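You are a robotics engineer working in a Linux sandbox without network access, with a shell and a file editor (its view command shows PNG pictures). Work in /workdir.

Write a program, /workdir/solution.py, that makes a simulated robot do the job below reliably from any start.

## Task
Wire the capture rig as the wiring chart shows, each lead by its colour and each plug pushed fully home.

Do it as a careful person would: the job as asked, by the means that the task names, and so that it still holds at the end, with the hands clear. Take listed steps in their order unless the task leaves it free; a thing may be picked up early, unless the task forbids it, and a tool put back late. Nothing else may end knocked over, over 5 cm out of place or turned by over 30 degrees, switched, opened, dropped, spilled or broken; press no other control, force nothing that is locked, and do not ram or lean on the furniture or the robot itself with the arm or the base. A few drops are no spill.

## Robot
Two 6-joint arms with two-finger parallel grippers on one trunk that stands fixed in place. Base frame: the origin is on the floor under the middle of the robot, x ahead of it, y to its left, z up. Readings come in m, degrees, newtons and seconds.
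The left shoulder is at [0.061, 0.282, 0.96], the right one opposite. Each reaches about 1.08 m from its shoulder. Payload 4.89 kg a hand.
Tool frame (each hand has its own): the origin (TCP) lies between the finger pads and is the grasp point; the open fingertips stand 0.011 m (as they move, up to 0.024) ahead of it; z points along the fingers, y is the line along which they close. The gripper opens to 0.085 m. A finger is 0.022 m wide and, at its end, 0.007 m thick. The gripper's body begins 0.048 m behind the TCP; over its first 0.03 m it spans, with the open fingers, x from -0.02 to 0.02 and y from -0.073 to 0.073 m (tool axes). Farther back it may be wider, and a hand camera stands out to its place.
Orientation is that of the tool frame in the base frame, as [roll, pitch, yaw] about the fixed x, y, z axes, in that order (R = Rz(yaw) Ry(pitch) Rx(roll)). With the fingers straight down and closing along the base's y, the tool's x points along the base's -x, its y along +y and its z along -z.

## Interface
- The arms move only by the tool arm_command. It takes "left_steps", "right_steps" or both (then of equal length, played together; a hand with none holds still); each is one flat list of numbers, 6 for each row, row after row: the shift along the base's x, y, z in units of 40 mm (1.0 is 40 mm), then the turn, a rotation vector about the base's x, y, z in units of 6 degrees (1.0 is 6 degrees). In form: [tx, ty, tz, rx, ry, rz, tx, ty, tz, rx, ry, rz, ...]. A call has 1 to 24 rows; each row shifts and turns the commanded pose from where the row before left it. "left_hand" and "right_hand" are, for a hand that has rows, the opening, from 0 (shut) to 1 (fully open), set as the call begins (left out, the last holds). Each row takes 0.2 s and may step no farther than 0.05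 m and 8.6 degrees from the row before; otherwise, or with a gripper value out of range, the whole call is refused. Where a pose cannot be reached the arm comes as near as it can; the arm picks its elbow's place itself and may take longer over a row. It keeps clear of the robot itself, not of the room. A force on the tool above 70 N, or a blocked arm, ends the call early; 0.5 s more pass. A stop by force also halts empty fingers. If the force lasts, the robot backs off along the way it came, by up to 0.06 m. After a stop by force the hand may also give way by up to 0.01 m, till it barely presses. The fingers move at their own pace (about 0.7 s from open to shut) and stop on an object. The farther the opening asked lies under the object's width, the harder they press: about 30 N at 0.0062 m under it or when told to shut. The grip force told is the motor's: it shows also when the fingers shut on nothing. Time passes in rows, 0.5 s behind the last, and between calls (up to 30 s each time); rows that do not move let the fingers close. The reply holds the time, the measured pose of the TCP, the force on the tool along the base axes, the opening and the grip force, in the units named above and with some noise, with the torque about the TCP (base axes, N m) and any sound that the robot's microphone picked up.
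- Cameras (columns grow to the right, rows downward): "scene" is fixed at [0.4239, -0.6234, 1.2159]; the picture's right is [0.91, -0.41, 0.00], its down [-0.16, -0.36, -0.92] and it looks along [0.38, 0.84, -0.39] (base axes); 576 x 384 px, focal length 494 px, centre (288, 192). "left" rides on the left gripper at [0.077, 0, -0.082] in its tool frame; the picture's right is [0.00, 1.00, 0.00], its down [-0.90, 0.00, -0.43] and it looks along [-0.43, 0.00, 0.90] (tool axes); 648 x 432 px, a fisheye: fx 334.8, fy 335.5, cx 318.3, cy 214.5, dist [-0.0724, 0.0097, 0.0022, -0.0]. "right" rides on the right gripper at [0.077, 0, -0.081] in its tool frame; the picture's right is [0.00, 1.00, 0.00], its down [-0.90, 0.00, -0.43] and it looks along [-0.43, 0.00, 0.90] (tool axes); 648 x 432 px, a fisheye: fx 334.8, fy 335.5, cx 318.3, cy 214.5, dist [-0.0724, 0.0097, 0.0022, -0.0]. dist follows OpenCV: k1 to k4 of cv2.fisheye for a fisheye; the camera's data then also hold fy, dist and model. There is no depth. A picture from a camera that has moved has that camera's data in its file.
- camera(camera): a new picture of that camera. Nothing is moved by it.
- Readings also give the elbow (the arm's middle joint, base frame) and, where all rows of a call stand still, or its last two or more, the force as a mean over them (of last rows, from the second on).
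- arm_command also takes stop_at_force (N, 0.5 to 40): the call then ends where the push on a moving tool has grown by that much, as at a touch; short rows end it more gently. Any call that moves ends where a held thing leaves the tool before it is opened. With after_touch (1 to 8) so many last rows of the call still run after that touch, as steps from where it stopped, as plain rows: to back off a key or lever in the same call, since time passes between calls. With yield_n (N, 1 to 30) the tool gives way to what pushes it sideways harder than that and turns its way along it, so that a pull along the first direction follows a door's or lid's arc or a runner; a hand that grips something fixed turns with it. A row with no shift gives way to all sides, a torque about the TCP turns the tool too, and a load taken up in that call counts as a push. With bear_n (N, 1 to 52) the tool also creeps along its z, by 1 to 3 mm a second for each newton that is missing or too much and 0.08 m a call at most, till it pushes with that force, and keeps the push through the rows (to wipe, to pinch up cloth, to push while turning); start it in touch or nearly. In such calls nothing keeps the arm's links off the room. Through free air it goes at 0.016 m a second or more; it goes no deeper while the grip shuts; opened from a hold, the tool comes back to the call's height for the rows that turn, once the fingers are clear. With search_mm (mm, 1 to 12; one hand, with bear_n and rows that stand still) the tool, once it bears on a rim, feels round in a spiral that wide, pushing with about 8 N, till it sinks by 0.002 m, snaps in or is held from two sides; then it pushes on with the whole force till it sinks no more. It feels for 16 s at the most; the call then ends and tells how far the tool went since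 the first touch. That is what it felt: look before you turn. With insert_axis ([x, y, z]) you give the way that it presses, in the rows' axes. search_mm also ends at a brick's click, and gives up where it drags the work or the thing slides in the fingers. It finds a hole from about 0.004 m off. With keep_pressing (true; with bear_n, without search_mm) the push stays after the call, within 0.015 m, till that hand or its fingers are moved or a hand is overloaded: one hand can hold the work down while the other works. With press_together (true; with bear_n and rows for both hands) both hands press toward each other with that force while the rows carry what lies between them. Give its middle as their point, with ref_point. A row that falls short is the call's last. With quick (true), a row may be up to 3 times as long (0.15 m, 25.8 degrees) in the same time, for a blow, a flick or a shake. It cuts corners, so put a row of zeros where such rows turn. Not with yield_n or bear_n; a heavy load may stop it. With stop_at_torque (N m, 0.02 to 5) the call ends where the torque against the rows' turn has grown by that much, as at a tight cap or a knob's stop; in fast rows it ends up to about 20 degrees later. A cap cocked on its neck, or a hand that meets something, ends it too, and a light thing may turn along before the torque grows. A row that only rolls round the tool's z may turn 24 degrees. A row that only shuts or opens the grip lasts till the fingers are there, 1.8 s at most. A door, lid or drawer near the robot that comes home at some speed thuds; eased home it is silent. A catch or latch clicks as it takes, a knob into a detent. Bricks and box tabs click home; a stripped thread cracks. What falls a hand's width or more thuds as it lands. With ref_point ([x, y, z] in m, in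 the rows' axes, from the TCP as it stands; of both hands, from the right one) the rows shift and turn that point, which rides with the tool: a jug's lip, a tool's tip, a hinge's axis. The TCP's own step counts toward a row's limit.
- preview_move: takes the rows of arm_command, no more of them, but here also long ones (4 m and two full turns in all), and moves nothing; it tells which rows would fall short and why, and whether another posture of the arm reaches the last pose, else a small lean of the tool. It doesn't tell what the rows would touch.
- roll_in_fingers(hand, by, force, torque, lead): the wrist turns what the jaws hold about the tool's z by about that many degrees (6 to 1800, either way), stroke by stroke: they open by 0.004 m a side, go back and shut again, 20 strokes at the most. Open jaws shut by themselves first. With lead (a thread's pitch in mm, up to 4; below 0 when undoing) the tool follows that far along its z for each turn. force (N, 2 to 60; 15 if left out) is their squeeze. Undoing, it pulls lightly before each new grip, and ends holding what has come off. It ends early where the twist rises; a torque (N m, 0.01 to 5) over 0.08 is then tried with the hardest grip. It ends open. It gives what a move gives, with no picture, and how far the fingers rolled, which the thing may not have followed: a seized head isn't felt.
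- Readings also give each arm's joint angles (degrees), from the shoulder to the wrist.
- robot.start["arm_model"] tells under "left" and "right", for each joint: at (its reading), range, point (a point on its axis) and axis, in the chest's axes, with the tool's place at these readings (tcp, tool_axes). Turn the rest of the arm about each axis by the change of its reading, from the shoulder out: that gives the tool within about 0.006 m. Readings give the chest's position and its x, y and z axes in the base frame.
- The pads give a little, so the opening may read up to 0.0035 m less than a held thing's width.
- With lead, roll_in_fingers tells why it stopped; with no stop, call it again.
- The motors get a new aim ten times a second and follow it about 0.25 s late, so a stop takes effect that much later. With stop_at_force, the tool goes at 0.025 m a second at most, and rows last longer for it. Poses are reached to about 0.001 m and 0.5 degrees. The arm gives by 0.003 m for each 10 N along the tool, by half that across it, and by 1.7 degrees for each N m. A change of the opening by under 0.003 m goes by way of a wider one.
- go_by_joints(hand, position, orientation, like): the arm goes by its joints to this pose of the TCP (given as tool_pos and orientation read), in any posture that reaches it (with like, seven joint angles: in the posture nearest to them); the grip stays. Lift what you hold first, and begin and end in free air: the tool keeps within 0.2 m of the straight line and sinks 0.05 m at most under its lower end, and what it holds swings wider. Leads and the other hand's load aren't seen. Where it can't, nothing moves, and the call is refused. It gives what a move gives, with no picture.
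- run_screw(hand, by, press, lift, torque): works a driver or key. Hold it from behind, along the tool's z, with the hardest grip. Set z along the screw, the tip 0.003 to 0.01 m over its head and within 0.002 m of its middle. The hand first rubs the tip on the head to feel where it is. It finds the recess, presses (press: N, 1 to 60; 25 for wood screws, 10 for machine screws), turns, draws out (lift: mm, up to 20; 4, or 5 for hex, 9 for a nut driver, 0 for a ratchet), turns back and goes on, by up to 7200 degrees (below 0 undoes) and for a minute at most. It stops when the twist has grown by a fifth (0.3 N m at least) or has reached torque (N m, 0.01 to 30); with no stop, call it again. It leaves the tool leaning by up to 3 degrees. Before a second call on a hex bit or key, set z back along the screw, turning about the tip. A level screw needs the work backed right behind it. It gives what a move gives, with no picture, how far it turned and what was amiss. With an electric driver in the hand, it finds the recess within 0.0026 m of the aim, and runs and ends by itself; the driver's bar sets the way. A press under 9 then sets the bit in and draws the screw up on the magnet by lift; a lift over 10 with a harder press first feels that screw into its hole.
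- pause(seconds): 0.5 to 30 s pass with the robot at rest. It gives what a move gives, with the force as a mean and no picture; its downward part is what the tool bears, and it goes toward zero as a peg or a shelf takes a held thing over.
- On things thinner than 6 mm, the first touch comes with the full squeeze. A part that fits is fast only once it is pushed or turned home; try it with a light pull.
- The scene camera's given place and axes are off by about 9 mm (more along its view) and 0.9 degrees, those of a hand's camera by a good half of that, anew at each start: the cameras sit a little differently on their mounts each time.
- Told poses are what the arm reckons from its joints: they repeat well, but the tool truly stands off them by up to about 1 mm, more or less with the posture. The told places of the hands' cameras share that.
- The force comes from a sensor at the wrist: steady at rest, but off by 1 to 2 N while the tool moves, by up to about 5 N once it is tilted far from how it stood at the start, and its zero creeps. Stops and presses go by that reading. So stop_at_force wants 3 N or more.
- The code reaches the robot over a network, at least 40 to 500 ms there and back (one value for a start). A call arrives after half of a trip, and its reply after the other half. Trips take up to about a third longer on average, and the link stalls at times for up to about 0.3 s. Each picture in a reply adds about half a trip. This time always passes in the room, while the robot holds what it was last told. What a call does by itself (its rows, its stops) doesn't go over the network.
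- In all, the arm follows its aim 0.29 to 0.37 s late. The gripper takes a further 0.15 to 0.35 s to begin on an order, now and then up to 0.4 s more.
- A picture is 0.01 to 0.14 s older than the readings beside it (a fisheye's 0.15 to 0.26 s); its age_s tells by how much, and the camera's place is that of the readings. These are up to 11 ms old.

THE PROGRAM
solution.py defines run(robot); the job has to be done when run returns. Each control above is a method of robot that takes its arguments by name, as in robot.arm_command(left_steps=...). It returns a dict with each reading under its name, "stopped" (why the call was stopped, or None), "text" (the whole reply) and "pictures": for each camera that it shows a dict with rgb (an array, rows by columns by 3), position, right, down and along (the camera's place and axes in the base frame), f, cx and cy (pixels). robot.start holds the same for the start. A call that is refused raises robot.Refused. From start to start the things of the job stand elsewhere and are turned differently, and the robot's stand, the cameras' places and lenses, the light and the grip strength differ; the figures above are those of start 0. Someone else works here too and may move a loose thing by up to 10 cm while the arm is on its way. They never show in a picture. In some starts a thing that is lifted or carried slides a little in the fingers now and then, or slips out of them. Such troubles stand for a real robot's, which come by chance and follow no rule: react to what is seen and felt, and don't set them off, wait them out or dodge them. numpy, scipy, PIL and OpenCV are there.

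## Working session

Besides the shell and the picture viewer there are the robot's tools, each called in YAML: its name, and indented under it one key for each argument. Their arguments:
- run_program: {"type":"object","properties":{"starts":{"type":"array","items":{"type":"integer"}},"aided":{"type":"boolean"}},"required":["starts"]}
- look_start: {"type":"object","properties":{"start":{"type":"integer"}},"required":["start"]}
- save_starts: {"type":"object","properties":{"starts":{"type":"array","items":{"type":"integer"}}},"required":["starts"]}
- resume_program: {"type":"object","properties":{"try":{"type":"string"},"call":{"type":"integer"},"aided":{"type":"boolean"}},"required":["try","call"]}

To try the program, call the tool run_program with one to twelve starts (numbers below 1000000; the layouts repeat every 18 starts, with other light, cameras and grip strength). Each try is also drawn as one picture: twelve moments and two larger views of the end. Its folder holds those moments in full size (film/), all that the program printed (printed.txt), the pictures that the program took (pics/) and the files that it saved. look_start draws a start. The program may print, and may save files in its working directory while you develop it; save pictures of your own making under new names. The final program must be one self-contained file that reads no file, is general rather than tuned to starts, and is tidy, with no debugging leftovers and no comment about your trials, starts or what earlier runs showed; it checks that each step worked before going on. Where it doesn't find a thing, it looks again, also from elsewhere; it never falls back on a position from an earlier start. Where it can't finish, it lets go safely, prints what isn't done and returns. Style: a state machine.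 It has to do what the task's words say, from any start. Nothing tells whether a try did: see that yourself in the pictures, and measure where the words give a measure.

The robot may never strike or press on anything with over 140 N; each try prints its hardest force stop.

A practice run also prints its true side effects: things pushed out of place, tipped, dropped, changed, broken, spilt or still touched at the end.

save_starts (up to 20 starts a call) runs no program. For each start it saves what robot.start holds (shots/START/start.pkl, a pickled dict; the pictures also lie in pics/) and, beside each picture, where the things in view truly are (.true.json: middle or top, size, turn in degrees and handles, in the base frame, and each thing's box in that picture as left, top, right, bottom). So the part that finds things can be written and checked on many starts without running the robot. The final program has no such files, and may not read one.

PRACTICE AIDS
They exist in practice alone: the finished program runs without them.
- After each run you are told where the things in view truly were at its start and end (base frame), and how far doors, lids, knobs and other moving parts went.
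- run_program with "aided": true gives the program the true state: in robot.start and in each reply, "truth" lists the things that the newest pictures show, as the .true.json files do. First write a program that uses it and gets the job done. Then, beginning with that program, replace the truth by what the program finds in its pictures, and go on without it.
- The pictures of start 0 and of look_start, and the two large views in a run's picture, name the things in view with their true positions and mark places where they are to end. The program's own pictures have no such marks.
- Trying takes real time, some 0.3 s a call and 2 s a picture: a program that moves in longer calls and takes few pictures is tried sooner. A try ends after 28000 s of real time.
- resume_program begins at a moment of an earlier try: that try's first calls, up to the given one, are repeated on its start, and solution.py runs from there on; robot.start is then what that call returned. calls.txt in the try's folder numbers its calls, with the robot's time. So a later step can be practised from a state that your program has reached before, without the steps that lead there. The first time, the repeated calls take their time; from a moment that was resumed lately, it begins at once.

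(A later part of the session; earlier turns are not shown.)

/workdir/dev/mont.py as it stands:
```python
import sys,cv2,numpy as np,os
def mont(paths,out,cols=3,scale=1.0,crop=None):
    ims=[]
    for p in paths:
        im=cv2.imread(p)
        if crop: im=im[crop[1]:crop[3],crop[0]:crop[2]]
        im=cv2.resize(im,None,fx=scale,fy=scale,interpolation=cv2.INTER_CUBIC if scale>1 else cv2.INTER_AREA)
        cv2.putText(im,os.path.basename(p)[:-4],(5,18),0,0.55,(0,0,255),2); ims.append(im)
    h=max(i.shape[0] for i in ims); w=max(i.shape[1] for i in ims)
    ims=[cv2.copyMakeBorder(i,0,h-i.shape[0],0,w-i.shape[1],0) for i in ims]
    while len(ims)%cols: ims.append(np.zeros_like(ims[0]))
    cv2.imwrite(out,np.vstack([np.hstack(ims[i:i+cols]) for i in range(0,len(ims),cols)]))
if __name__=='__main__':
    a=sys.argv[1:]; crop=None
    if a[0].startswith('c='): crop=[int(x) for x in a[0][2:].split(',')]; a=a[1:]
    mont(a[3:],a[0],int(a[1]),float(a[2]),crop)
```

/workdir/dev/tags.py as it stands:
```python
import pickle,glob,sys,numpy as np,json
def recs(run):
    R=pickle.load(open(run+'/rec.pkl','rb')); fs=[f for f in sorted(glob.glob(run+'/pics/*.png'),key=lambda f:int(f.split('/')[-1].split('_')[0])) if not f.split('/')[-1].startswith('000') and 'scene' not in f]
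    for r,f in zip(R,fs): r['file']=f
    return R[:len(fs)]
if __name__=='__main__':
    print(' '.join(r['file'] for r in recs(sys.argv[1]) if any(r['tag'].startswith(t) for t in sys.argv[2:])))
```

```bash
cd /workdir; python3 dev/mont.py v/a.png 3 0.75 $(python3 dev/tags.py runs/007_start2 laid end) ; python3 dev/tags.py runs/007_start2 scan | tr ' ' '\n' | tail -24 | awk 'NR%3==1' > /tmp/l; python3 dev/mont.py v/b.png 3 0.75 $(cat /tmp/l); grep -E "^(laid|plugs|in |grip)" runs/007_start2/log.txt | cut -c1-60,180-330 | head -40
```

```text
laid blue [(array([-0.0762, -0.4175, -0.0421]), -5, 90, [0.7
laid yellow [(array([-0.0742, -0.2195, -0.0431]), 9, 90, [0.
laid green [(array([-0.0926,  0.1343, -0.0446]), -108, 90, [
laid red [(array([-0.0855,  0.2043, -0.0446]), -17, 92, [0.7
laid blue [(array([-0.1101,  0.1465, -0.0341]), -13, 100, [0
plugs green [(array([-0.0411,  0.1325, -0.0421]), -108, 90, 
grip green gap 0.0 [-0.5099  0.2501 -0.04  ] [-0.0107  0.   
in None [20.3909 -0.3511 -0.5779] [-0.22 -0.02  0.23]  t 4.6
plugs green [(array([-0.0411,  0.1325, -0.0421]), -108, 90, 
grip green gap 0.0 [0.1801 0.47   0.21  ] [-0.01    0.      
in None [82.975   2.1351  2.6695] [ 0.1399 -0.29   -0.7   ] 
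plugs yellow [(array([-0.0932, -0.3565, -0.0431]), -4, 90, [
grip yellow gap 0.0124 [-0.0898  0.84   -0.35  ] [-0.0302  0
in stopped in row 3 (right hand): it sank and bears again, o] snap t 8.399999999999977
plugs yellow [(array([-0.0942, -0.3535, -0.0431]), -53, 90, 
grip yellow gap 0.0124 [-0.2898  0.8201  1.86  ] [-0.0303  0
in stopped in row 13 (right hand): the force on the tool cha471  0.719 ] [-0.8602 -0.8998  2.62  ] snap t 4.5
plugs blue [(array([-0.0869,  0.0453, -0.0446]), -4, 90, [0.
grip blue gap 0.0152 [-0.4305 -0.209   1.02  ] [-0.0298  0. 
in stopped in row 9 (left hand): the force on the tool chang5 -1.4827] [-3.6082  0.7485 -1.14  ]  t 3.6000000000000227
plugs blue [(array([-0.0859,  0.0443, -0.0446]), -8, 90, [0.
grip blue gap 0.0152 [ 0.1696 -0.1604  0.69  ] [-0.0291  0. 
in stopped in row 3 (left hand): it sank and bears again, or snap t 10.800000000000068
plugs red [(array([-0.0855,  0.2043, -0.0446]), -17, 92, [0.
grip red gap 0.0124 [-0.3109 -0.3893  0.8   ] [-0.0259  0.  
in stopped in row 3 (left hand): it sank and bears again, or snap t 7.399999999999977
plugs red [(array([-0.0892,  0.3343, -0.0456]), 52, 90, [0.7
grip red gap 0.0124 [-0.0899  0.0602  0.61  ] [-0.0259  0.  
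in stopped in row 11 (left hand): the force on the tool chan56 -1.2469] [-1.9545  2.3546 -0.93  ] snap t 4.300000000000068
```

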